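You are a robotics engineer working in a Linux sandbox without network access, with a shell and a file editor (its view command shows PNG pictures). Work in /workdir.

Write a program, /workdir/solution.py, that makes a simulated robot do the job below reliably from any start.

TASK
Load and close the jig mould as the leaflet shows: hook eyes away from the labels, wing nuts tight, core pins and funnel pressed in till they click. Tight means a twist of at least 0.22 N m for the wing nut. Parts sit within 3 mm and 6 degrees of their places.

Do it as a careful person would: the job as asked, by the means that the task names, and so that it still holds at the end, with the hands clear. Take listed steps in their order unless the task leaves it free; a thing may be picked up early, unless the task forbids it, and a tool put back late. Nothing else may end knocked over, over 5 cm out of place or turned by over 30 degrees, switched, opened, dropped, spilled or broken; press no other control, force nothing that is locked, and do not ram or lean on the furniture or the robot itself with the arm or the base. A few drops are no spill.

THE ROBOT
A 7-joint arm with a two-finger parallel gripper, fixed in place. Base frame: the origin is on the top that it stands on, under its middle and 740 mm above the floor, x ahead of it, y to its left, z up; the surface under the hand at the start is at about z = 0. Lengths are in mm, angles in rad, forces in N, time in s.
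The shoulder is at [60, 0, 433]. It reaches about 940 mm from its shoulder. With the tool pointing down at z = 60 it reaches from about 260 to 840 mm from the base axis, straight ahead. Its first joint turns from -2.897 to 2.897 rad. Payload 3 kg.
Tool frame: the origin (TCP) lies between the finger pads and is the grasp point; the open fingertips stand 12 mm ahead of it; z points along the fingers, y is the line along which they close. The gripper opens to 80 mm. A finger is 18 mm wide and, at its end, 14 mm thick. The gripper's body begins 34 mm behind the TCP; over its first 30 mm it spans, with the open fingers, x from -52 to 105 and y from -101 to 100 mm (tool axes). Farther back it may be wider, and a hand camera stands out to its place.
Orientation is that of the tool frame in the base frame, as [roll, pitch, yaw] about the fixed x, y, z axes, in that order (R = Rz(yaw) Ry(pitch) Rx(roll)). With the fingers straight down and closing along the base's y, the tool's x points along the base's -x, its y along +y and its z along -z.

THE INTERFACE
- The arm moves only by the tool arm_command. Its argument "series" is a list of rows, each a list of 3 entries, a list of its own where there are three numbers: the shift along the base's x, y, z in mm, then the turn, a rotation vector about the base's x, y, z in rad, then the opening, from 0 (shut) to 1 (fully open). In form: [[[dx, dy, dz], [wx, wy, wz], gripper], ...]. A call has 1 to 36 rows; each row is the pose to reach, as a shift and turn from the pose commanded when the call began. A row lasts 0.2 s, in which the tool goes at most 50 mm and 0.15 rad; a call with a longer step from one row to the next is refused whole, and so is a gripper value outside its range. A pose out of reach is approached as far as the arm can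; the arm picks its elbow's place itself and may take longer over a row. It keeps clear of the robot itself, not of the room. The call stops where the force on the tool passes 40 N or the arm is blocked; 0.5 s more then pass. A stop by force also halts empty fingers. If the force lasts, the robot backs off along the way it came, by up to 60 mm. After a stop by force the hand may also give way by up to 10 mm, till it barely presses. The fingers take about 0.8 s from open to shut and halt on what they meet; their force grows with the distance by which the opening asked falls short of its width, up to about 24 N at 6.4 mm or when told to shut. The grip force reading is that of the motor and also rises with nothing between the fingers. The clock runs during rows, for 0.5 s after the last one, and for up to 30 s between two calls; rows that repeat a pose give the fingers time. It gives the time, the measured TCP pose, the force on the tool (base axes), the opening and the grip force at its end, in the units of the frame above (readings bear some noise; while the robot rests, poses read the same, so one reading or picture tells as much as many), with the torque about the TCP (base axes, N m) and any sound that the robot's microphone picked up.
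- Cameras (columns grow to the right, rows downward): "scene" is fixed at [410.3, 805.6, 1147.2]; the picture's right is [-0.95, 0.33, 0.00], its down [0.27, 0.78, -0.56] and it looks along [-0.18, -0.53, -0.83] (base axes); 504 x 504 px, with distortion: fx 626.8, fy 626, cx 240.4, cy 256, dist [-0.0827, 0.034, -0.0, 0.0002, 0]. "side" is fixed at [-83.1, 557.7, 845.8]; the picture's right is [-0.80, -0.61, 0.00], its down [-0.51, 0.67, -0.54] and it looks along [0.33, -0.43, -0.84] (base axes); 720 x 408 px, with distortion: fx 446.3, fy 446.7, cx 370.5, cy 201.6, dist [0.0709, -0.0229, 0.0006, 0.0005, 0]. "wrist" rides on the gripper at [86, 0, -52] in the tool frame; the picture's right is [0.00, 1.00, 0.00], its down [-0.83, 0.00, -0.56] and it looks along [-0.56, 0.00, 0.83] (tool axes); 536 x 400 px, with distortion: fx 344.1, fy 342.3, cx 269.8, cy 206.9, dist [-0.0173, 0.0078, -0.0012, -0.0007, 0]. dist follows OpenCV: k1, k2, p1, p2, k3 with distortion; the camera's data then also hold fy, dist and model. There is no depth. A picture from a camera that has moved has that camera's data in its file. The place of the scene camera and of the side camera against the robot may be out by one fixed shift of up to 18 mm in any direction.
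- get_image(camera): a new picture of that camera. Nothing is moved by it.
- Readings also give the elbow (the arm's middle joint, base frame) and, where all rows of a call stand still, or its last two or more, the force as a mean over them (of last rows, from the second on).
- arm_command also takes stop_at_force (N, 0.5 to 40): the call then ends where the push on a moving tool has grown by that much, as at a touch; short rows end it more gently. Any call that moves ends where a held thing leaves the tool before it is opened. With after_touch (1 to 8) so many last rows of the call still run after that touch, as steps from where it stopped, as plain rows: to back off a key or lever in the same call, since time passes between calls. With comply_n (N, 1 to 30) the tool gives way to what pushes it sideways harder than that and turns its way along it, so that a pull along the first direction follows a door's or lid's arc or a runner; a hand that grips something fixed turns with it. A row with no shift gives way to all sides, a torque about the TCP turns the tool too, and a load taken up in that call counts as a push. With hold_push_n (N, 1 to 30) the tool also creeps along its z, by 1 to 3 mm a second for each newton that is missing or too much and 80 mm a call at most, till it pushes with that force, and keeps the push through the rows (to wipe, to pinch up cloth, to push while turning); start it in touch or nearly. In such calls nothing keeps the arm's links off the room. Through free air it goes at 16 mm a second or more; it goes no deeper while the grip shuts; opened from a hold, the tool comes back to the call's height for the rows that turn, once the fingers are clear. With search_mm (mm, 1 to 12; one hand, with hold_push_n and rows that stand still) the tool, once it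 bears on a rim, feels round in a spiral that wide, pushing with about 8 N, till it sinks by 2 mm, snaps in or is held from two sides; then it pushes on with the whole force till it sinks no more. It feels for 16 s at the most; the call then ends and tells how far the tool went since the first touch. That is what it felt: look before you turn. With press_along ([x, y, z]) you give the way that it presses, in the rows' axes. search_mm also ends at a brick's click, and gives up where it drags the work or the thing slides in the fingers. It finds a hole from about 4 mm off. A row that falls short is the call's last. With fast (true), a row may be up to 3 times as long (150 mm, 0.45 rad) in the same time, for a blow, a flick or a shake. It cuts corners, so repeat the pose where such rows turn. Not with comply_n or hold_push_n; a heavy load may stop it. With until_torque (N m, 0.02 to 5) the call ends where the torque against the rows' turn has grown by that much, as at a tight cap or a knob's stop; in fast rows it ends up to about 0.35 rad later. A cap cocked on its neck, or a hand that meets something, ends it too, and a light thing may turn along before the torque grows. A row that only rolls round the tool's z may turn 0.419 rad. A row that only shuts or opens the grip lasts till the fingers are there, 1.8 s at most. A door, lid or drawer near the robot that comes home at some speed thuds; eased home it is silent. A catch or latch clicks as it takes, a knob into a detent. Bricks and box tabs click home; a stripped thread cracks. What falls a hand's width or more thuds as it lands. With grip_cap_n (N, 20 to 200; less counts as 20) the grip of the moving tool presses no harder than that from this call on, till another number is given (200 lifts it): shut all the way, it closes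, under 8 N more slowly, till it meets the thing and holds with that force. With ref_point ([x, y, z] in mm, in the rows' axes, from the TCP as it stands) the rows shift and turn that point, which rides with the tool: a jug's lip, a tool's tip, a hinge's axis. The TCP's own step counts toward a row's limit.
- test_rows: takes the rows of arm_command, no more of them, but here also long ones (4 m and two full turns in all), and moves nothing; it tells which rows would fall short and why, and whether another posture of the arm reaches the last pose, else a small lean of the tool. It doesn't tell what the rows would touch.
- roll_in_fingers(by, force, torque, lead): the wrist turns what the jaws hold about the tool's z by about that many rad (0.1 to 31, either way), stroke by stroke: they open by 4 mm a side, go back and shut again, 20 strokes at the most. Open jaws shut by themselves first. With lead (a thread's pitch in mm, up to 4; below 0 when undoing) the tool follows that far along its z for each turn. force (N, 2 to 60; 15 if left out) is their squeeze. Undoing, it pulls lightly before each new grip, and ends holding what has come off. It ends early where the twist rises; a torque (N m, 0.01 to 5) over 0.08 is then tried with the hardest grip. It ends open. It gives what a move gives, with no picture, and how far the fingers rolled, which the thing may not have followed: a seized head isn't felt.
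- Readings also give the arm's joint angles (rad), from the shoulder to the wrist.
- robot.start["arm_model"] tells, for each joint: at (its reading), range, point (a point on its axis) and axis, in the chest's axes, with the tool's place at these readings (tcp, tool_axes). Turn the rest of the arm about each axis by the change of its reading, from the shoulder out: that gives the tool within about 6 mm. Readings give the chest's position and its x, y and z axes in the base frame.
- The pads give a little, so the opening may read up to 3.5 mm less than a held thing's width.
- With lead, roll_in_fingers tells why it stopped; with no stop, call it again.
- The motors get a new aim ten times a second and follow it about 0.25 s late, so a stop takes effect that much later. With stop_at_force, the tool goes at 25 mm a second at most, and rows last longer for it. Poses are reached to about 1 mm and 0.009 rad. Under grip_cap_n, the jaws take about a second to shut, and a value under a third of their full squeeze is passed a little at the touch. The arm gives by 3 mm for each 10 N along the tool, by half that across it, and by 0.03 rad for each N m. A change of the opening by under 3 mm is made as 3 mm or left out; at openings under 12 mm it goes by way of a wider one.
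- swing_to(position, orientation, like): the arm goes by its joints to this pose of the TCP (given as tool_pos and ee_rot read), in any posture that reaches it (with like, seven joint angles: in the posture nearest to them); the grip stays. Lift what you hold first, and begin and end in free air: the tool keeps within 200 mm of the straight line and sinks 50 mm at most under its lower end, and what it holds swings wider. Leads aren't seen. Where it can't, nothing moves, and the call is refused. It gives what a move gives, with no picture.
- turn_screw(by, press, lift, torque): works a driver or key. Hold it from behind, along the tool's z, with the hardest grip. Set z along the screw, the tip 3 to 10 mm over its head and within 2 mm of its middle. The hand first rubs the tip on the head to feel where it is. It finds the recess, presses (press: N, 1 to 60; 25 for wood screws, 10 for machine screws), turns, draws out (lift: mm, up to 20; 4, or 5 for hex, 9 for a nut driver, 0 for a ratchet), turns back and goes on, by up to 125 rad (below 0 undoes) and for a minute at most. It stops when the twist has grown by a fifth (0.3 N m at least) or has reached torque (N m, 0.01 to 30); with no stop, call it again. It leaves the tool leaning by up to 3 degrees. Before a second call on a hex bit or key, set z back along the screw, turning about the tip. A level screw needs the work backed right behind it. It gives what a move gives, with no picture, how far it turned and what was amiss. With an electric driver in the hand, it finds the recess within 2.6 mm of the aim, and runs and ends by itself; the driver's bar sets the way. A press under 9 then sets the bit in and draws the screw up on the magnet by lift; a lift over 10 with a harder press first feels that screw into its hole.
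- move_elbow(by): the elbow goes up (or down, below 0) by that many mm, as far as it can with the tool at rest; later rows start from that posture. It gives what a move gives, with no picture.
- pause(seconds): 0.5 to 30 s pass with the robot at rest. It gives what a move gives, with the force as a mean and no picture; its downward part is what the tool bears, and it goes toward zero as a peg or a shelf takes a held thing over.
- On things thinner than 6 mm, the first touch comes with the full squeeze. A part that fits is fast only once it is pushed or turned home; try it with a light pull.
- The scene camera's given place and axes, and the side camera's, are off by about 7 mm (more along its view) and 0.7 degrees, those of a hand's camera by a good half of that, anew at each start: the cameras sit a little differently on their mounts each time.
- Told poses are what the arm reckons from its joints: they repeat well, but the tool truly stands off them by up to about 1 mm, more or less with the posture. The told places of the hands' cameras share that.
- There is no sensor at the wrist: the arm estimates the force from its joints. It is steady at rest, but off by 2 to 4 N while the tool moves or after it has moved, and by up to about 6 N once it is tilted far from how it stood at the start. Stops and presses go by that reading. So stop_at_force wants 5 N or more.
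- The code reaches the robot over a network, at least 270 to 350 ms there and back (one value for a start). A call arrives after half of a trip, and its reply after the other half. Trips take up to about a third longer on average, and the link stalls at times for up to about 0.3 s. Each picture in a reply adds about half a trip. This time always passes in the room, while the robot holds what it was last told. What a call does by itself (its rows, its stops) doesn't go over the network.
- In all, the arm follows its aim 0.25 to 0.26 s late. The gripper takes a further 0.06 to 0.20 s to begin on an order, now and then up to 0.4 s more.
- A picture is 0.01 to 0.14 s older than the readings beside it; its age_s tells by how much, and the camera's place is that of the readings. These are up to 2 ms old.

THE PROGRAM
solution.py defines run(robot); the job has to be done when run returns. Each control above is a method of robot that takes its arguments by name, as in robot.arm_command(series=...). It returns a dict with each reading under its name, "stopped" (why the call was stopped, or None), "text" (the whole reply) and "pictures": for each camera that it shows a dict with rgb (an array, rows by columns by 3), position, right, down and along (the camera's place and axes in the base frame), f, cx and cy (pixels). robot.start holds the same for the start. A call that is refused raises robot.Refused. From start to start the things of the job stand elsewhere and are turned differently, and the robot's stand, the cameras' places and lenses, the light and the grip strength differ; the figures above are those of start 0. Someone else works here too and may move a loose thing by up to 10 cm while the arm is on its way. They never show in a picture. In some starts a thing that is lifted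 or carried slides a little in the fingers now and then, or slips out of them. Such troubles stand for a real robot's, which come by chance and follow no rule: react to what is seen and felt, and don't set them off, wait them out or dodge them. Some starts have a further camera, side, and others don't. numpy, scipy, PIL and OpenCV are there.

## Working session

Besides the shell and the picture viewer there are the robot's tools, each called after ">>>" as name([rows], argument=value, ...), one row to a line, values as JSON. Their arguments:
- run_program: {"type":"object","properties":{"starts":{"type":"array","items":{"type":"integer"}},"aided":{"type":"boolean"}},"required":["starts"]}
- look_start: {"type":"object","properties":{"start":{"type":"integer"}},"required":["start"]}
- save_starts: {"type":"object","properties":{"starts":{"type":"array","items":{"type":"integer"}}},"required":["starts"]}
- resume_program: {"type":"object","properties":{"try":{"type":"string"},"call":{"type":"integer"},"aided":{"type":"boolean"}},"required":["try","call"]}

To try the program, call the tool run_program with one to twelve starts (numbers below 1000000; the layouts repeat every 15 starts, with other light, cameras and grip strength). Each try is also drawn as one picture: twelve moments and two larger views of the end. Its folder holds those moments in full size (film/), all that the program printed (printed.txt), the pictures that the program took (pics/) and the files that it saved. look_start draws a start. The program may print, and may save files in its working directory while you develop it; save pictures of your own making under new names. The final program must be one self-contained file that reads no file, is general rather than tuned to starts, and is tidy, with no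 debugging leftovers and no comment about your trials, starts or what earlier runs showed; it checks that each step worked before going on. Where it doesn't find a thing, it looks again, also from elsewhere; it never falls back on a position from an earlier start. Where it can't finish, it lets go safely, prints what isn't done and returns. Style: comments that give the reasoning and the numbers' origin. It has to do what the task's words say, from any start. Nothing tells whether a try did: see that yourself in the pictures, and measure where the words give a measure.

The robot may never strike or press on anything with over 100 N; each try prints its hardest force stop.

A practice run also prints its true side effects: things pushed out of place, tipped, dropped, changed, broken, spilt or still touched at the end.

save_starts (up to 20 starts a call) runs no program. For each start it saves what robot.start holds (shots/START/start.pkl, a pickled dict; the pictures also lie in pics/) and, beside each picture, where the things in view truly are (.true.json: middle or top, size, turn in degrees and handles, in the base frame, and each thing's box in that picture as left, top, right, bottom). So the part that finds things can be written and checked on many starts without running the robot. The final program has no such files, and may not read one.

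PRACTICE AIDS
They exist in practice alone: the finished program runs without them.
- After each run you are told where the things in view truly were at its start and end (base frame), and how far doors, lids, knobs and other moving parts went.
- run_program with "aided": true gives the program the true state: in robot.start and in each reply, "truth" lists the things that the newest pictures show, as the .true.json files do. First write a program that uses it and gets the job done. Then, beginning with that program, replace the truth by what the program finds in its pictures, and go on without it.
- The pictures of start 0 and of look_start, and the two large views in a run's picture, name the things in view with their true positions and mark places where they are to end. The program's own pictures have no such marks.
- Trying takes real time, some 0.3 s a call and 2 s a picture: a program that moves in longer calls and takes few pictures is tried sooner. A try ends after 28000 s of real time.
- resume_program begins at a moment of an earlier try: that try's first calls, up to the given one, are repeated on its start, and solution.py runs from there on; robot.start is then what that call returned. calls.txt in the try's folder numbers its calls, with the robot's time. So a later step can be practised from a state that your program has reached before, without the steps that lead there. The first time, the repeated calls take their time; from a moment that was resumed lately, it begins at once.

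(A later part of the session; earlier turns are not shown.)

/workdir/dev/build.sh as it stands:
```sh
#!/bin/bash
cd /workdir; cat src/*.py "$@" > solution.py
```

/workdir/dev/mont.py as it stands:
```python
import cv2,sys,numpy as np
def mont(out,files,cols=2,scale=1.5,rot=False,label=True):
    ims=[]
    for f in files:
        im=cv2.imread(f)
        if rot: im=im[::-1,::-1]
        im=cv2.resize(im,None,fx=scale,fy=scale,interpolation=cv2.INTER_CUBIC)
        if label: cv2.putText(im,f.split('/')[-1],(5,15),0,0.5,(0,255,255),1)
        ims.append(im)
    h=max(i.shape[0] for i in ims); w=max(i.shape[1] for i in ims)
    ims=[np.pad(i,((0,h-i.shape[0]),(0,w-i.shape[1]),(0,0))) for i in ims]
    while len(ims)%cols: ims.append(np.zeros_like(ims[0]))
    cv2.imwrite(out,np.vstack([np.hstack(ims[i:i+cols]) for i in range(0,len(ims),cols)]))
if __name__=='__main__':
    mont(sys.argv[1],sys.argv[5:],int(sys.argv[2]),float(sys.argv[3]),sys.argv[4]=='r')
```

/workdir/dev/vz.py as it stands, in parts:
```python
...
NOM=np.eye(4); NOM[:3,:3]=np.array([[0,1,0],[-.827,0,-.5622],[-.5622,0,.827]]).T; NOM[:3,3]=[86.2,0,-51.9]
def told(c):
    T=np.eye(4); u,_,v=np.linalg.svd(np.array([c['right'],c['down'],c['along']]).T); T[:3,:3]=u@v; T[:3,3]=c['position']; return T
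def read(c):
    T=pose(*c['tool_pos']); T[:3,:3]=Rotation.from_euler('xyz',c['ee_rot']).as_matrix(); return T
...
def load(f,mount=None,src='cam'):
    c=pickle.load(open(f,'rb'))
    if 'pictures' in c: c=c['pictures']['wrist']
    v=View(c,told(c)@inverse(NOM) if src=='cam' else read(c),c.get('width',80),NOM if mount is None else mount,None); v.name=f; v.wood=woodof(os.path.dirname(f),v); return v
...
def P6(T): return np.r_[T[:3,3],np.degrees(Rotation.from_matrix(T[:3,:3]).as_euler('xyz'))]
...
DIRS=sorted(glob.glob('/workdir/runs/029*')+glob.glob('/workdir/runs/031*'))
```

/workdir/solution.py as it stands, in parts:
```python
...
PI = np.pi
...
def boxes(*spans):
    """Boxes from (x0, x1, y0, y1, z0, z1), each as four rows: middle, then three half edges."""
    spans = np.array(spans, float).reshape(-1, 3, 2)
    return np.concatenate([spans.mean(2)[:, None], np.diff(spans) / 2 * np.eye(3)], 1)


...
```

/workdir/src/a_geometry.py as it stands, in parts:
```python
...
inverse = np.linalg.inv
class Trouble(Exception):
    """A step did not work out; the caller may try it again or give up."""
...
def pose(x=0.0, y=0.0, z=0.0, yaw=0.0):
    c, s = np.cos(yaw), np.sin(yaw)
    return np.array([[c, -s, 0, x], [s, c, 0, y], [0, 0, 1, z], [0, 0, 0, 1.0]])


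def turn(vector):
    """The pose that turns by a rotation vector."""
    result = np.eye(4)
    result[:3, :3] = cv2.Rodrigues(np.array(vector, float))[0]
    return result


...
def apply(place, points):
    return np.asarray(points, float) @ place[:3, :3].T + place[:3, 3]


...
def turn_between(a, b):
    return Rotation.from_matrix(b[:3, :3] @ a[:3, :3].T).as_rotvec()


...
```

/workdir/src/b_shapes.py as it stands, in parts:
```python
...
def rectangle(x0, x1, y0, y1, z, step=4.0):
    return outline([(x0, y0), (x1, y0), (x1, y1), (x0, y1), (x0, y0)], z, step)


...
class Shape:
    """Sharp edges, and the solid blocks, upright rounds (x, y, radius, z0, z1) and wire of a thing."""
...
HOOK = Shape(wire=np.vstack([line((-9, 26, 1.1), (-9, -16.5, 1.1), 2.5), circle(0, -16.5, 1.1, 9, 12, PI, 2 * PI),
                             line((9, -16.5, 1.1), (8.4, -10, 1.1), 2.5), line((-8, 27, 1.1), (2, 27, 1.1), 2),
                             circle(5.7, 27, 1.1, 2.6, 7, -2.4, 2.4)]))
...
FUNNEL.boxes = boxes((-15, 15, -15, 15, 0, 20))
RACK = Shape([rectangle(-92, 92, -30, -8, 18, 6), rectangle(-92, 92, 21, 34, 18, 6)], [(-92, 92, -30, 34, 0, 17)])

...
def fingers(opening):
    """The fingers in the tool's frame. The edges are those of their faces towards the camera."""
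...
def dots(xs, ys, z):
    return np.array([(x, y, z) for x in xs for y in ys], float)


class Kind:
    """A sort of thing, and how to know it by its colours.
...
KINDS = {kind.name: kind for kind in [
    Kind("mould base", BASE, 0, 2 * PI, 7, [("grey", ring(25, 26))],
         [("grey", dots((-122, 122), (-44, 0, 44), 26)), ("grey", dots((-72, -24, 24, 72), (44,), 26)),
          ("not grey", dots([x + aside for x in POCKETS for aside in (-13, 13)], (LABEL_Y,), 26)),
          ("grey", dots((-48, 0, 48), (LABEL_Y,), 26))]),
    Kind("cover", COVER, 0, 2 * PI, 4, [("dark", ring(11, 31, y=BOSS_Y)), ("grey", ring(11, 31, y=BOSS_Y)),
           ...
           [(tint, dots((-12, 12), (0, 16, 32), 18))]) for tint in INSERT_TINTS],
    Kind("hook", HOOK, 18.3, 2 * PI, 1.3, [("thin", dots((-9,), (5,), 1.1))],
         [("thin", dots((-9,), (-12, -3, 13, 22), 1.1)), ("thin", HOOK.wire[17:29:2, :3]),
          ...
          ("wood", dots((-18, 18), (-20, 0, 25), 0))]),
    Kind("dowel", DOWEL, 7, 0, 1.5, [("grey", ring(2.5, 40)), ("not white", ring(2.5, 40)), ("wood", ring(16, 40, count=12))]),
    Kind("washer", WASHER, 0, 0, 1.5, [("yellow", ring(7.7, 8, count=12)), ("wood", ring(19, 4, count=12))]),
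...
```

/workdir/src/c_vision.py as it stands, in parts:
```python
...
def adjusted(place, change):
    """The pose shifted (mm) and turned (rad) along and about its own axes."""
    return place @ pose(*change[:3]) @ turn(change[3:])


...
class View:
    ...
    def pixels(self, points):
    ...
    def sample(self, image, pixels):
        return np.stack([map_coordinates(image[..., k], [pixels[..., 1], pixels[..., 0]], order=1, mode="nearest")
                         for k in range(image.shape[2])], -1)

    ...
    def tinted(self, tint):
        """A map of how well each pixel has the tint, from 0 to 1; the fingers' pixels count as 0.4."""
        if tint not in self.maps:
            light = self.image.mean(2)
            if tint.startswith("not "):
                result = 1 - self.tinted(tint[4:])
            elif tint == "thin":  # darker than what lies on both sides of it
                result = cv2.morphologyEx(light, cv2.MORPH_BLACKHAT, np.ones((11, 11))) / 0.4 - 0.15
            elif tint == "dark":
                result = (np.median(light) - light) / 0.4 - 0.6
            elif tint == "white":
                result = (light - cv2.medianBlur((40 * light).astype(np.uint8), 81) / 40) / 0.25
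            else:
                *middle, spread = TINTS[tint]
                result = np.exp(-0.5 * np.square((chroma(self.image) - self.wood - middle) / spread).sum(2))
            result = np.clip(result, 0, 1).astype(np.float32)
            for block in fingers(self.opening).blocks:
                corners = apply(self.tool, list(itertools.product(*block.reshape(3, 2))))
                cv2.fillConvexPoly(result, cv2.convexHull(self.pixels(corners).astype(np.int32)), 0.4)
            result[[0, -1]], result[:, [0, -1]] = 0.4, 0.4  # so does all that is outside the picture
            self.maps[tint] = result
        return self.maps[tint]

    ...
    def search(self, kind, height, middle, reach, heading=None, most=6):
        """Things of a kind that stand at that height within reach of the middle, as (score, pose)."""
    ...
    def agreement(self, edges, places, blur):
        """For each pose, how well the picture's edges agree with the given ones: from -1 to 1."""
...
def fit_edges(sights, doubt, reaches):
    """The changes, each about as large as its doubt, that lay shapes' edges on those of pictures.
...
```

View /workdir/view/m1.png

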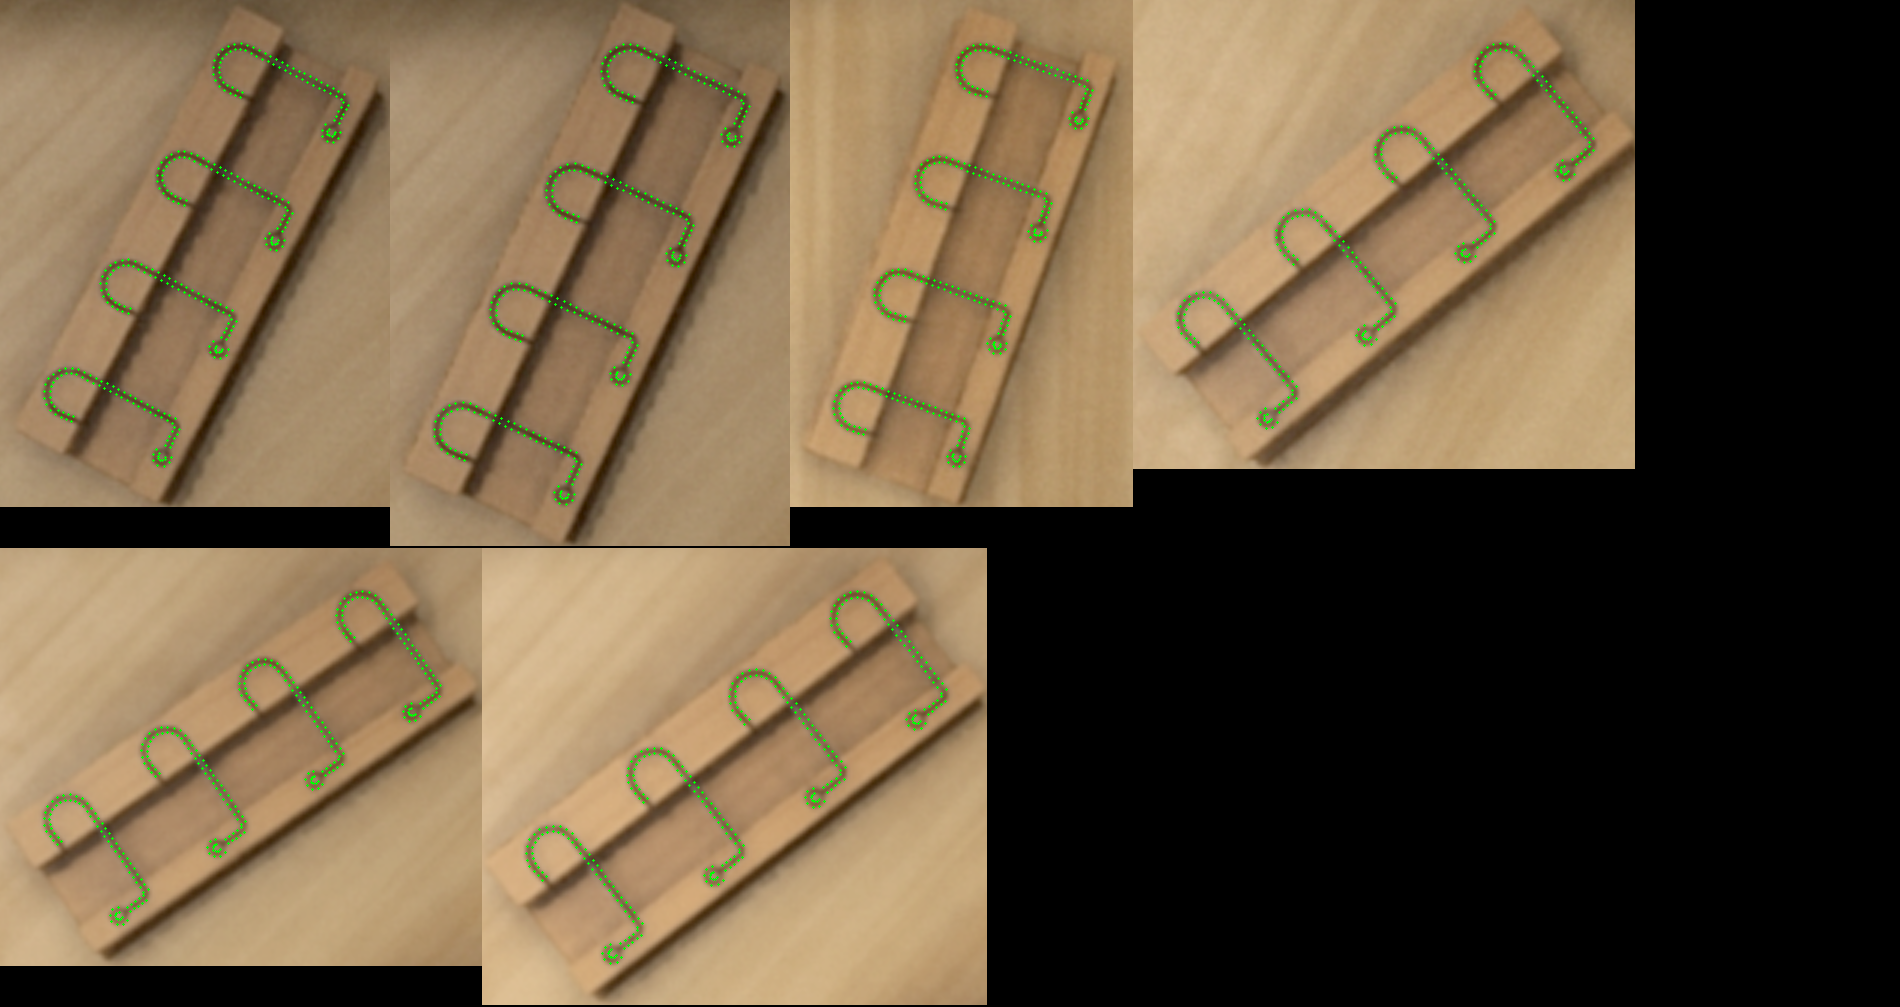

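```bash
cd /workdir; python3 - <<'E'
s=open('src/b_shapes.py').read()
i=s.index('    Kind("hook"'); j=s.index('    Kind("dowel"')
s=s[:i]+'''    Kind("hook", HOOK, 18.3, 2 * PI, 1.3, [("thin", dots((0,), (-25.5,), 1.1))],
         [("thin", HOOK.wire[17:29:2, :3]), ("thin", dots((-5, 0, 3, 8), (27,), 1.1)),
          ("thin", dots((-9,), (-14, -10, 4, 14, 22, 25), 1.1)), ("not thin", dots((-13.5, -4.5), (-15, 5, 14, 22), 1.1)),
          ("wood", dots((-18, 18), (-20, 0, 25), 0))]),
'''+s[j:]
s=s.replace("RACK = Shape([rectangle(-92, 92, -30, -8, 18, 6), rectangle(-92, 92, 21, 34, 18, 6)], [(-92, 92, -30, 34, 0, 17)])","RACK = Shape([rectangle(-88, 88, -30, -8, 18, 6), rectangle(-88, 88, 21, 34, 18, 6)])\nRACK.boxes = boxes((-88, 88, -30, -8, 0, 18), (-88, 88, 21, 34, 0, 18), (-88, 88, -30, 34, 0, 6))")
open('src/b_shapes.py','w').write(s)
s=open('src/c_vision.py').read()
s=s.replace("np.ones((11, 11))) / 0.4 - 0.15","np.ones((11, 11))) / 0.3 - 0.2")
open('src/c_vision.py','w').write(s)
E
dev/build.sh; cd dev; python3 t8.py hook; cat ctl.py; cd ..; sed -n '/^def run/,$p' runs/008_start0/solution.py | head -50; sed -n '/^def run/,$p' runs/020_start0/solution.py | head -70
```

```text
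hook
  15 26s 0.94z3[1.6,0] 0.94z3[1.1,0] 0.93z3[1.4,0] 0.91z4[0.9,1] 0.52z3(195,-252,-108) 0.48t2(224,-145,-116)
  16 28s 0.89z4[0.7,-0] 0.89z4[0.7,0] 0.89z4[0.7,0] 0.87z4[0.9,0] 0.43t0(121,-182,-163) 0.42t3(229,246,-93)
  17 29s 0.94z3[0.8,0] 0.94z3[0.8,0] 0.94t1[0.8,0] 0.91t2[0.5,0] 0.59z4(134,-328,135) 0.50z2(150,-305,-137)
  18 24s 0.93z4[1.1,-0] 0.92z4[0.5,-0] 0.90z4[1.4,-0] 0.90z4[1.0,-0] 0.44z3(28,-313,-119) 0.40t0(93,-221,-23)
  20 26s 0.90z3[0.6,0] 0.88z3[0.9,0] 0.87z3[0.4,0] 0.86z3[0.7,0] 0.41z3(171,-173,-110) 0.41t0(135,-291,161)
  24 34s 0.90z4[2.5,-0] 0.87z3[2.1,0] 0.86t0[2.5,0] 0.83t0[2.2,0] 0.52t0(120,-269,-172) 0.48t0(113,-223,-172)
  28 25s 0.84t1[1.6,-0] 0.81z3[1.2,-0] 0.80t2[1.1,-0] 0.79z3[0.5,-0] 0.42z0(369,256,-94) 0.40t2(135,-208,33)
import sys; sys.path.insert(0,'/workdir/dev')
import numpy as np, pickle, glob
from kin import fk, RG
from scipy.spatial.transform import Rotation as Rot
import tour
np.set_printoptions(precision=2,suppress=True,linewidth=170)
def step(q,T,W=np.ones(7)):
    for it in range(3):
        p,R,P,A=fk(q,True)
        J=np.r_[np.cross(A,p-P).T/1000,A.T]; e=np.r_[(T[:3,3]-p)/1000,Rot.from_matrix(T[:3,:3]@R.T).as_rotvec()]
        JW=J*W; q=np.clip(q+W*(JW.T@np.linalg.solve(JW@JW.T+1e-6*np.eye(6),e)),RG[:,0],RG[:,1])
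    return q
class Fake:
    def __init__(s,st): s.start=st; s.q=np.array(st['joint angles']); s.T=np.eye(4); s.T[:3,3]=st['tool_pos']; s.T[:3,:3]=Rot.from_euler('xyz',st['ee_rot']).as_matrix(); s.n=0
    def arm_command(s,series,**k):
        for d,w,g in series:
            T=tour.turned(w)@s.T; T[:3,3]=s.T[:3,3]+d; s.q=step(s.q,T)
        s.T=T
        return {'tool_pos':T[:3,3],'ee_rot':Rot.from_matrix(T[:3,:3]).as_euler('xyz'),'joint angles':s.q,'stopped':None,'width':80,'time_s':0}
if __name__=='__main__':
    st=pickle.load(open('shots/15/start.pkl','rb')); st['truth']=[dict(name='mould base',centre=[245,65,32],yaw=-90)]
    F=Fake(st)
    def shot(a,name):
        try: c=pickle.load(open(f'runs/026_start15/{name}.pkl','rb'))['q']
        except: c=None
        print(name,F.q,c); return []
    tour.Arm.shot=shot; tour.EXP=False; tour.run(F)
def run(robot):
    a=Arm(robot)
    a.grip(0,tag=None)
    for k in (2,1):
        x=(k-1.5)*48
        a.mv(at(BASE,x,-20,70)); a.z(54)
        for z in (51,50,49,48,47,46,45,44,43,42):
            a.cp=a.cp; a.last=robot.arm_command(series=[[[0,0,z-a.cp[2]],[0,0,0],0.]]); a.cp=np.r_[a.cp[:2],z]; a.log('p%d'%z)
        a.z(70)
    a.grip(80); a.z(90); a.shot('after'); print(a.last['text'])
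def run(robot):
    a=Arm(robot)
    for k in (1,2):
        a.mv(at(BASE,(k-1.5)*48,-8,80),g=12/80); a.z(55); a.z(40,step=2,stop_at_force=6); a.still(12,hold_push_n=28,tag='ins'); a.z(80); a.sync()
    for k in range(4):
        a.mv([260,-120,95],g=16/80); a.mv(at(HK[k],-9,6.5,60),hy(HK[k])); P=truth(a,'hook',np.array(HK[k]))
        a.mv(at(P,-9,6.5,40)); a.z(28.5,step=5)
        a.grip(0,tag=None); a.z(95)
        x=(k-1.5)*48
        a.mv([260,-120,95]); a.mv(at(BASE,x-9,6,95),hy(BASE)); a.z(60); r=rel(a,truth(a,'hook',a.p,f'h{k}e')); print('inhand',r)
        a.mv(at(BASE,x-9.3,r[1]-3,53))
        a.z(45,step=2,stop_at_force=6); a.grip(12,tag=None); a.z(75); a.mv(a.cp+[0,0,15],g=0.6); print(truth(a,'hook',a.p,f'h{k}g'))
    a.mv([280,0,95],g=1); a.shot('hooksA'); a.mv([280,130,95]); a.shot('hooksB')
    for k in range(2):
        P=DW[k]; s=(1,-1)[k]
        a.mv([300,-120,110],g=30/80); a.mv(at(P,0,0,90),hy(P)); a.z(55); a.z(44,step=5); a.grip(0,tag=None); a.z(75,step=8); a.z(115)
        a.mv(at(BASE,s*113,24,115),hy(BASE)); a.z(75); a.z(68)
        a.z(40,step=2,stop_at_force=8); a.still(15,hold_push_n=28)
        a.grip(20,tag=None); a.z(75); a.sync(); a.mv(at(BASE,s*113,24,75),g=0,hold=3); a.z(55,step=2,stop_at_force=6); a.still(10,hold_push_n=30); a.z(110); a.sync(); print(truth(a,'dowel',a.p,f'd{k}g'))
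    a.mv(at(CV,0,-10,110),hy(CV),g=56/80); a.z(50); a.z(25,step=4,stop_at_force=8); a.grip(0,tag=None); a.z(40,step=5); a.z(110,step=25)
    a.mv(at(BASE,0,-10,110),hy(BASE),step=25); a.z(96,step=5,tag='cover over')
    a.z(55,step=2,stop_at_force=8,tag='cin'); a.still(15,hold_push_n=10,comply_n=2); print(truth(a,'cover',a.p))
    a.grip(50,tag=None); a.z(110); a.sync(); print(truth(a,'cover',a.p))
    for k in range(2):
        s=(-1,1)[k]
        a.mv([280,280,110],g=40/80); a.mv(at(WS[k],0,0,110),hy(WS[k])); P=truth(a,'washer',np.array(WS[k])); P[2]=-90; a.mv(at(P,0,0,70)); a.z(30); a.z(14.5,step=4); a.grip(0); a.z(110)
        a.mv([280,280,110]); a.mv([300,180,110]); a.mv([300,at(BASE,s*113,-20,0)[1],110]); a.mv(at(BASE,s*113,-20,110),hy(BASE)); a.z(90); a.z(82)
        a.z(55,step=2,stop_at_force=6,tag='win')
        a.grip(34,tag=None); a.z(110); print(truth(a,'washer',a.p,f'w{k}g')); a.mv([300,a.cp[1],110]); a.mv([300,180,110])
```

```bash
cd /workdir; sed -i 's/\[("thin", dots((0,), (-25.5,), 1.1))\],/[("thin", dots((0,), (-25.5,), 1.1)), ("wood", ring(16, 1.1, y=-25.5))],/; /("wood", dots((-18, 18), (-20, 0, 25), 0))\]),/d; s/("not thin", dots((-13.5, -4.5), (-15, 5, 14, 22), 1.1)),/("not thin", dots((-13.5, -4.5), (-15, 5, 14, 22), 1.1))]),/' src/b_shapes.py; sed -n '/^def run/,$p' runs/010_start0/solution.py | head -16; sed -n '/^def run/,$p' runs/024_start0/solution.py | head -40; tail -25 runs/024_start0/printed.txt | cut -c1-200; grep -n "search" runs/025_start0/printed.txt | head -3 | cut -c1-400
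```

```text
def run(robot):
    a=Arm(robot)
    a.mv([300,200,100])
    for k,gy,ln in ((0,-14,0),(3,25,-0.2)):
        P=INS[k]
        a.mv([260,300,100]); a.mv(at(P,0,gy,100),hy(P),ln,g=55/80); a.z(23)
        a.grip(0); a.z(90); a.mv([260,260,95])
        x=(k-1.5)*48
        a.mv(at(BASE,x,gy,95),hy(BASE)); a.z(60); a.z(53)
        a.z(30,step=3,stop_at_force=10,tag='in')
        a.grip(36,tag=None); a.z(60); a.mv(at(BASE,x,-8,60),lean=0,g=12/80,hold=2); a.z(38,stop_at_force=25,tag='press'); a.z(95)
    a.mv([280,0,95],g=1); a.shot('allins')
    for k in range(4):
        P=HK[k]
        a.mv([260,-120,95],g=16/80); a.mv(at(P,-9,6.5,70),hy(P)); a.z(45); a.z(28.5)
        a.grip(0,tag=None); a.z(95); a.shot(f'h{k}d')
def run(robot):
    a=Arm(robot); big=0
    s=-1; z=69.5
    for k in range(3):
        a.grip(50,tag=None); n=truth(a,'nut',a.p); Y0=rad(n[2]%90+180); Y0-=pi/2*(Y0>rad(245)); a.mv(np.r_[n[:2],z],Y0); T=[]
        for i in range(3): a.mv(yaw=Y0+0.02*(1-i%2)); T.append(a.last['torque'][2])
        a.mv(yaw=Y0); a.grip(0,tag=None); t=f"{T} shut {a.last['torque'][2]} w{a.last['width']} |"; n0=truth(a,'nut',a.p)[2]-np.degrees(a.yaw)
        for j in range(10):
            a.mv(yaw=a.yaw-rad(5)); l=a.last; n=truth(a,'nut',a.p); d=(n[2]-np.degrees(a.yaw)-n0+90)%180-90; t+=f" {l['torque'][2]}/{d:.0f}/{l['width']}/{round(1000*Rot.from_matrix(a.R@a.cR.T).as_rotvec()[2])}"+''.join(extra(l)[1:])[:40]
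        print(t,n[2:4],truth(a,'mould cover',a.p),l['force'])
[0.03, 0.06, 0.11] shut 0.12 w15.2 | 0.1/5/15.2/-16 0.01/10/14.8/-14 0.09/15/14.4/-20 0.15/20/14.4/-17 0.27/25/14.4/-9 0.43/30/14.8/-4 0.72/33/15.2/8 0.76/34/15.6/11 0.95/34/15.6/12 0.92/34/15.6/14 [-
[0.16, 0.15, 0.08] shut 0.08 w15.2 | 0.06/5/15.2/-14 -0.12/10/14.8/-13 -0.11/15/14.4/-15 -0.12/20/14.4/-12 0.14/25/14.4/-9 0.38/30/14.8/-8 0.86/34/15.6/11 0.83/37/16.7/12 1.11/39/17.9/16 0.68/43/17.9/
[0.02, 0.08, 0.08] shut 0.06 w15.2 | 0.22/5/15.2/77 0.09/10/15.2/73 0.03/15/14.8/73 -0.1/20/14.4/72 0.12/25/14.4/73 0.31/30/14.4/75 0.54/35/14.8/80 0.78/40/16.0/98 0.85/43/17.5/99 1.09/46/19.0/112 [-2
```

```bash
cd /workdir; python3 dev/mont.py view/m1.png 4 0.9 r runs/007_start0/i1{c,e}.png runs/020_start0/h1{e,g}.png runs/013_start0/{d1c,d1e,c2,c3}.png runs/014_start0/{w0d,w0g,n0d}.png runs/021_start0/n0c.png runs/025_start0/{p1d,p1g,fd,fg}.png
```

```text
(no output)
```

View /workdir/view/m1.png

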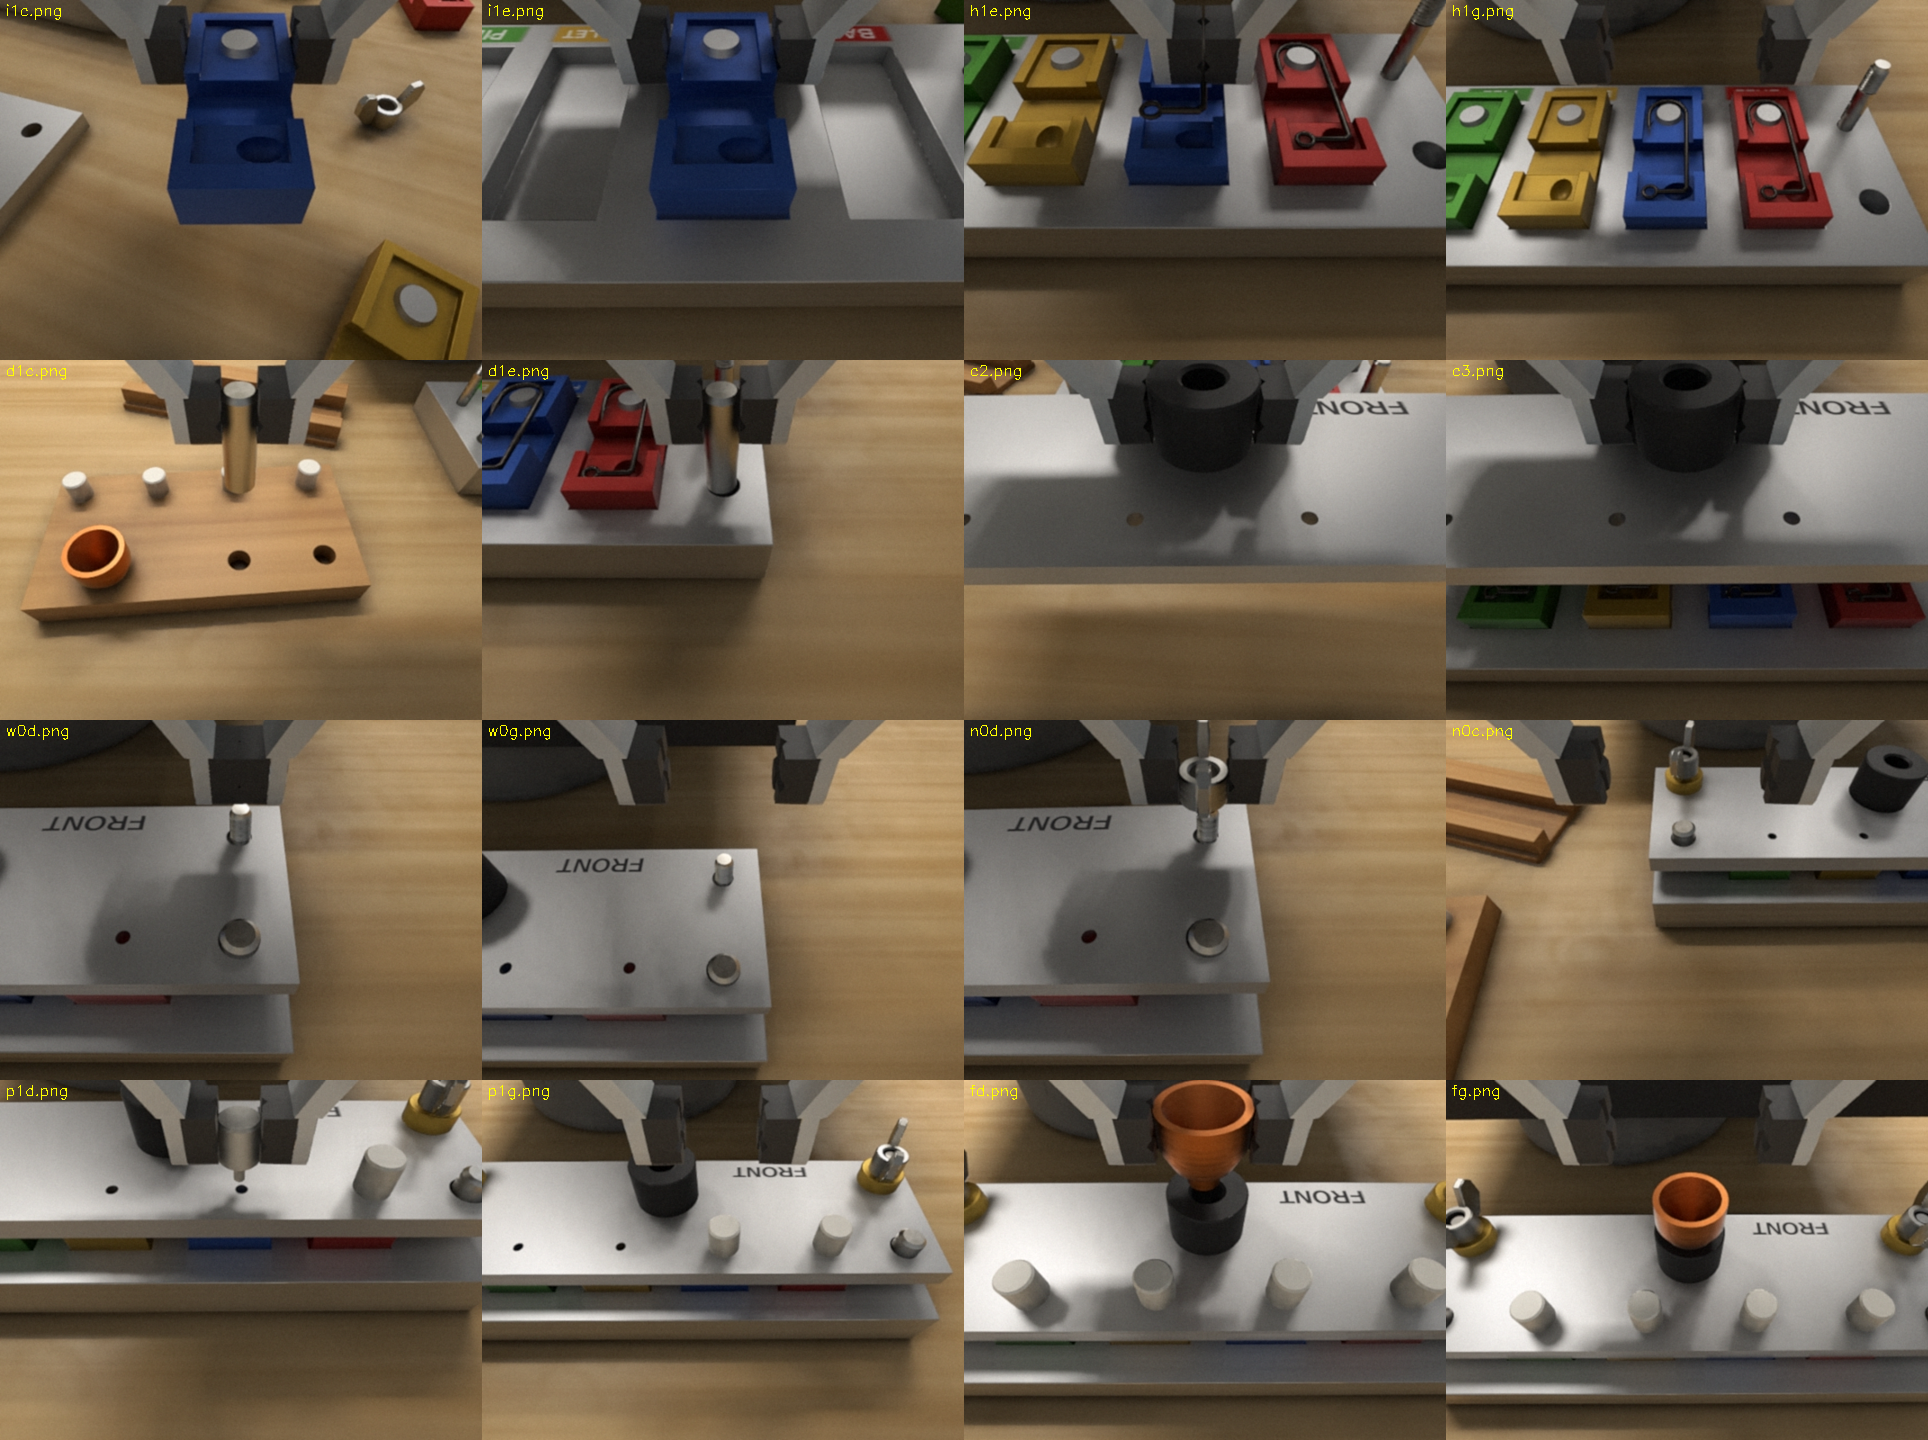

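```bash
cd /workdir; cat >> src/c_vision.py <<'E'
def calibrate(views, mount, landmarks=()):
    """The camera's true pose on the hand, from the fingers and from (shape, pose) seen in many views.

    The told pose may be out by some 4 mm, more along the view, and by 0.007 rad. The fingers fix the
    shift; things further off, seen from several sides, fix the turn.
    """
    def seen(view, change):
        return view.camera @ inverse(view.tool @ adjusted(mount, change))

    if not landmarks:
        shifts = list(itertools.product(np.arange(-9, 9.1, 1.5), np.arange(-9, 9.1, 1.5), range(-14, 15, 2), [0], [0], [0]))
        moves = np.array([inverse(adjusted(mount, shift)) for shift in shifts])
        scores = sum(view.agreement(fingers(view.opening).edges, view.camera @ moves, 1.5) for view in views)
        mount = adjusted(mount, shifts[np.argmax(scores)])
    sights = []
    for view in views:
        view.camera = view.tool @ mount
        sights.append((view, fingers(view.opening), lambda c, v=view: seen(v, c[:6]) @ v.tool, view.tool))
        sights += [(view, shape, lambda c, v=view, k=6 + 3 * k, p=place: seen(v, c[:6]) @ p @ pose(c[k], c[k + 1], 0, c[k + 2]),
                    None) for k, (shape, place) in enumerate(landmarks)]
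    change, support = fit_edges(sights, [3, 3, 3, 0.005, 0.005, 0.005] + [3, 3, 0.01] * len(landmarks), (6, 4, 3, 2, 1.5, 1.5))
    if support.max() < 0.5:
        raise Trouble("the fingers are not seen well enough to calibrate the camera")
    for view in views:
        view.camera, view.maps = view.tool @ adjusted(mount, change[:6]), {}
    return adjusted(mount, change[:6])


E
dev/build.sh; cd dev; cat > t11.py <<'E'
from vz import *
cal=pickle.load(open('cal.pk','rb'))
for d in cal:
    V=[load(f) for f in sorted(glob.glob(d+'/[tz]?.pkl'))]; t0=time.time()
    M=calibrate(V[:5],NOM); 
    def err(M):
        E=M@inverse(cal[d]); return np.r_[apply(E,[0,0,5])-[0,0,5],apply(E,[0,0,60])-[0,0,60],1000*turn_between(cal[d],M)]
    print(d[-2:],err(M))
    for v in V: v.camera=v.tool@M
    L=[]
    for nm in('mould base','cover'):
        k=KINDS[nm]; L.append((k.shape,max([s for v in V for s in v.search(k,0,v.camera[:2,3],420,most=2)],key=lambda s:s[0])[1]))
    M=calibrate(V,M,L); print('  ',err(M),round(time.time()-t0))
E
python3 t11.py
```

```text
15 [ 3.53 -2.18 -2.9   3.59 -2.19 -2.9   0.21  1.1  -0.09]
   [ 3.42 -2.12 -2.65  2.89 -1.91 -2.65 -3.76 -9.72  0.43] 6
16 [ 3.88  2.51 -2.79  4.08  2.43 -2.79  1.4   3.52  0.98]
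   [  3.72   2.36  -2.36   3.1    2.17  -2.37   3.37 -11.36  -4.33] 7
17 [ 0.21  0.05  0.12  0.14  0.21  0.12 -2.94 -1.15 -4.27]
   [ 0.18  0.18  0.17  0.03  0.27  0.17 -1.75 -2.72  0.85] 5
18 [ 3.7  -2.06 -2.84  3.95 -2.07 -2.84  0.28  4.62  2.25]
   [ 3.59 -2.03 -2.53  3.19 -1.77 -2.54 -4.63 -7.32  1.59] 5
20 [-0.7  -0.05  0.24 -0.59  0.15  0.23 -3.59  1.85 -2.92]
   [-0.68  0.03  0.19 -0.71  0.13  0.19 -1.72 -0.53  0.74] 6
24 [ 0.17 -0.13 -0.14  0.09  0.02 -0.14 -2.68 -1.33 -4.33]
   [ 0.18 -0.02 -0.11  0.33 -0.12 -0.11  1.81  2.69  1.05] 7
28 [ 0.15 -0.02  0.06  0.41 -0.03  0.06  0.15  4.8  -1.14]
   [0.13 0.03 0.08 0.14 0.01 0.08 0.4  0.19 0.73] 6
```

```bash
cd /workdir; python3 - <<'E'
s=open('src/c_vision.py').read()
i=s.index("    if not landmarks:\n"); j=s.index("    sights = []\n    for view in views:")
s=s[:i]+'''    def darkness(view, mounts, outs, zs):
        ys = [side * (view.opening / 2 + out) for side in (-1, 1) for out in outs]
        points = np.array([(8.75, y, z, 1) for y in ys for z in zs]) @ (view.camera @ inverse(mounts)).transpose(0, 2, 1)
        return -view.sample(view.image, view.pixels(points[..., :3])).mean((1, 2))

    if not landmarks:  # a first guess: the pads are dark up to their white bands and down to their tips
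        shifts = itertools.product(np.arange(-9, 9.1), np.arange(-9, 9.1), range(-14, 15, 2))
        mounts = np.array([mount @ pose(*shift) for shift in shifts])
        mount = mounts[np.argmax(sum(darkness(view, mounts, [8.4], (-3, 1, 5)) - darkness(view, mounts, [10.4], (-3, 1, 5))
                                     + darkness(view, mounts, (3, 7), [8]) - darkness(view, mounts, (3, 7), [10.6])
                                     for view in views))]
'''+s[j:]
open('src/c_vision.py','w').write(s)
E
dev/build.sh; cd dev; python3 t11.py
```

```text
15 [-0.08  0.09 -0.09 -0.03  0.14 -0.09 -0.85  0.84 -3.67]
   [-0.08  0.15 -0.09 -0.08  0.15 -0.09  0.08 -0.02 -1.16] 5
16 [0.03 0.13 0.08 0.25 0.09 0.08 0.64 3.93 1.31]
   [ 0.01  0.08  0.08 -0.02  0.1   0.08 -0.34 -0.61 -0.54] 6
17 [ 0.21  0.05  0.12  0.14  0.21  0.12 -2.94 -1.15 -4.27]
   [ 0.18  0.18  0.17  0.03  0.27  0.17 -1.75 -2.72  0.85] 5
18 [ 0.21  0.31 -0.18  0.48  0.45 -0.18 -2.53  4.84 -2.99]
   [ 0.18  0.43 -0.15  0.3   0.42 -0.15  0.04  2.1   1.11] 5
20 [-0.7  -0.05  0.24 -0.59  0.14  0.23 -3.52  1.86 -2.83]
   [-0.68  0.03  0.19 -0.71  0.13  0.19 -1.72 -0.53  0.74] 5
24 [ 0.17 -0.14 -0.14  0.08  0.02 -0.14 -2.83 -1.57 -4.54]
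   [ 0.18 -0.02 -0.11  0.33 -0.12 -0.11  1.81  2.69  1.05] 7
28 [ 0.15 -0.02  0.06  0.41 -0.03  0.06  0.15  4.7  -1.14]
   [0.13 0.03 0.08 0.14 0.01 0.08 0.4  0.19 0.73] 5
```

```bash
cd /workdir/dev; cat > t12.py <<'E'
from vz import *
R=[]
for k in range(16):
    s=pickle.load(open(f'/workdir/shots/{k}/start.pkl','rb')); R.append(P6(inverse(NOM)@inverse(read(s))@told(s['pictures']['wrist'])))
print(np.mean(R,0),np.std(R,0),np.abs(R).max(0))
E
python3 t12.py; cd ..; grep -h -o "heard[^\"]\{0,60\}\|stopped[^\"]\{0,100\}" runs/02[0-5]_start0/printed.txt | sort | uniq -c | sort -rn | head -8; head -c 1500 runs/025_start0/printed.txt
```

```text
[ 0.11 -0.16  0.08  0.02  0.04  0.  ] [0.59 0.44 0.29 0.06 0.06 0.06] [0.97 0.88 0.48 0.12 0.13 0.11]
      5 stopped in row 4: F changed by as much as was asked; the com  
      4 stopped in row 7: F changed by as much as was asked; the com  
      4 stopped in row 6: F changed by as much as was asked; the com  
      3 heard: snap']
      2 stopped in row 9: F changed by as much as was asked; the com  
      2 stopped in row 5: F changed by as much as was asked; the com  
      2 heard: snap', 'stopped in row 5: it sank and bears again, or is h
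      1 stopped in row 9: the force on the tool passed its limit at 40 N (the readings are from after the stop); th
pin [ 303.2 -179.    30.8] e [ 0.33 -0.35 -1.2 ] [-7.  5.  0.] F [-0.1, -0.5, 0.5] w 12.9 23.7   
over [268.5 142.   72.7] e [-0.3  0.7 -1.3] [-7.  5.  0.] F [-0.6, 0.0, 0.7] w 12.9 24.1   
pin in [269.  140.9  63.8] e [ 0.2 -0.4  8.8] [-7.  5.  0.] F [-1.1, 0.2, 0.1] w 12.9 23.7 stopped in row 9: F changed by as much as was asked; the com  
still [268.8 141.1  58. ] e [ 0.  -0.2 -5.8] [-7.  2.  1.] F [-0.7, -2.9, 19.9] w 12.9 23.2  ['heard: snap'] ['mean force: [-0.67, -2.46, 17.05]', 'torque: [-0.05, -0.07, 0.04]', 'heard: snap']
[269. 141. -85.  49.   0.]
pin [ 306.9 -226.5   32.4] e [0.23 0.   0.4 ] [-7.  5.  0.] F [-0.4, 0.5, 0.4] w 12.9 24.2   
over [268.8  92.2  74.2] e [ 0.  -0.3  0.2] [-6.  5.  0.] F [0.4, -0.5, -0.4] w 12.9 23.8   
pin in [269.1  93.   68.4] e [ 0.3  0.5 13.4] [-6.  5.  0.] F [-0.8, 0.7, 1.9] w 12.9 24.2 stopped in row 7: F changed by as much as was asked; the com  
still [268.6  92.8  60.5] e [-0.2  0.3 -7.9] [-4.  4.  0.] F [0.6, 2.6, 20.5] w 12.9 24.2  ['heard: snap'] ['mean force: [0.55, 2.83, 16.25]', 'torque: [-0.06, 0.12, -0.01]', 'heard: snap']
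[269.  93. -85.  49.   0.]
pin [ 310.9 -274.4   32.4] e [ 0.37 -0.03  0.4 ] [-7.  2.  2.] F [-0.3, -0.8, 1.6] w 12.9 24.1   
over [270.7  45.3  74.3] e [ 0.4 -0.   0.3] [-5.  2.  2.] F [-1.5, 0.4, 2.6] w 12.9 24.3   
pin in [270.8  45.1  65.4] e [ 0.5 -0.2 10.4] [-7.  0.  0.] F [-1.1, -0.3, 1.2] w 12.5 24.4 stopped in row 9: F changed by as much as was asked; the com  
still [269.9  45.   61. ] e [-0.
```

```bash
cd /workdir/dev; cat > t12.py <<'E'
from vz import *
for d in DIRS[:5]:
    R=[]
    for f in sorted(glob.glob(d+'/[tzb]?.pkl')):
        c=pickle.load(open(f,'rb')); R.append(P6(inverse(NOM)@inverse(read(c))@told(c)))
    R=np.array(R); print(R[:5].mean(0),R.mean(0),R.std(0))
print(R[:,:3].T); print(c['position'],c['tool_pos'],c['right'],c['ee_rot'])
E
python3 t12.py
```

```text
[-0.81 -0.02  0.11 -0.11 -0.03 -0.04] [-0.14 -0.15  0.13 -0.04 -0.   -0.02] [0.67 0.59 0.21 0.06 0.06 0.08]
[-0.07 -0.8  -0.21  0.    0.01  0.04] [ 0.01 -0.07 -0.14  0.01 -0.01  0.04] [0.56 0.64 0.21 0.06 0.08 0.11]
[-0.27 -0.98 -0.52 -0.04 -0.01 -0.1 ] [-0.03 -0.15 -0.09 -0.03  0.02 -0.09] [0.73 0.7  0.36 0.06 0.1  0.1 ]
[-0.36 -0.74 -0.32 -0.04 -0.04 -0.04] [-0.07 -0.07 -0.21 -0.03 -0.01 -0.08] [0.68 0.63 0.24 0.07 0.08 0.12]
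[ 0.23 -0.97 -0.57 -0.    0.06 -0.05] [ 0.11 -0.19 -0.17 -0.02  0.03 -0.06] [0.62 0.63 0.37 0.07 0.08 0.11]
[[ 0.25  0.53  0.01  0.31  0.04  0.04  0.67 -0.55  0.92  1.24  0.47 -0.03 -0.65 -0.75 -1.42  0.16  0.2   0.44]
 [-0.77 -1.29 -1.32 -0.63 -0.83 -0.83 -0.42 -0.55  0.05  0.48  0.57  0.61  0.18  0.02  0.08  0.69  0.23  0.31]
 [-0.28 -0.78 -0.2  -1.03 -0.56 -0.56 -0.53 -0.07 -0.01  0.   -0.   -0.    0.28  0.1   0.3   0.01  0.27  0.01]]
[ 211.6 -259.   401.2] [232.2, -295.8, 310.0] [ 0.86  0.5  -0.  ] [-3.138, -0.593, 2.096]
```

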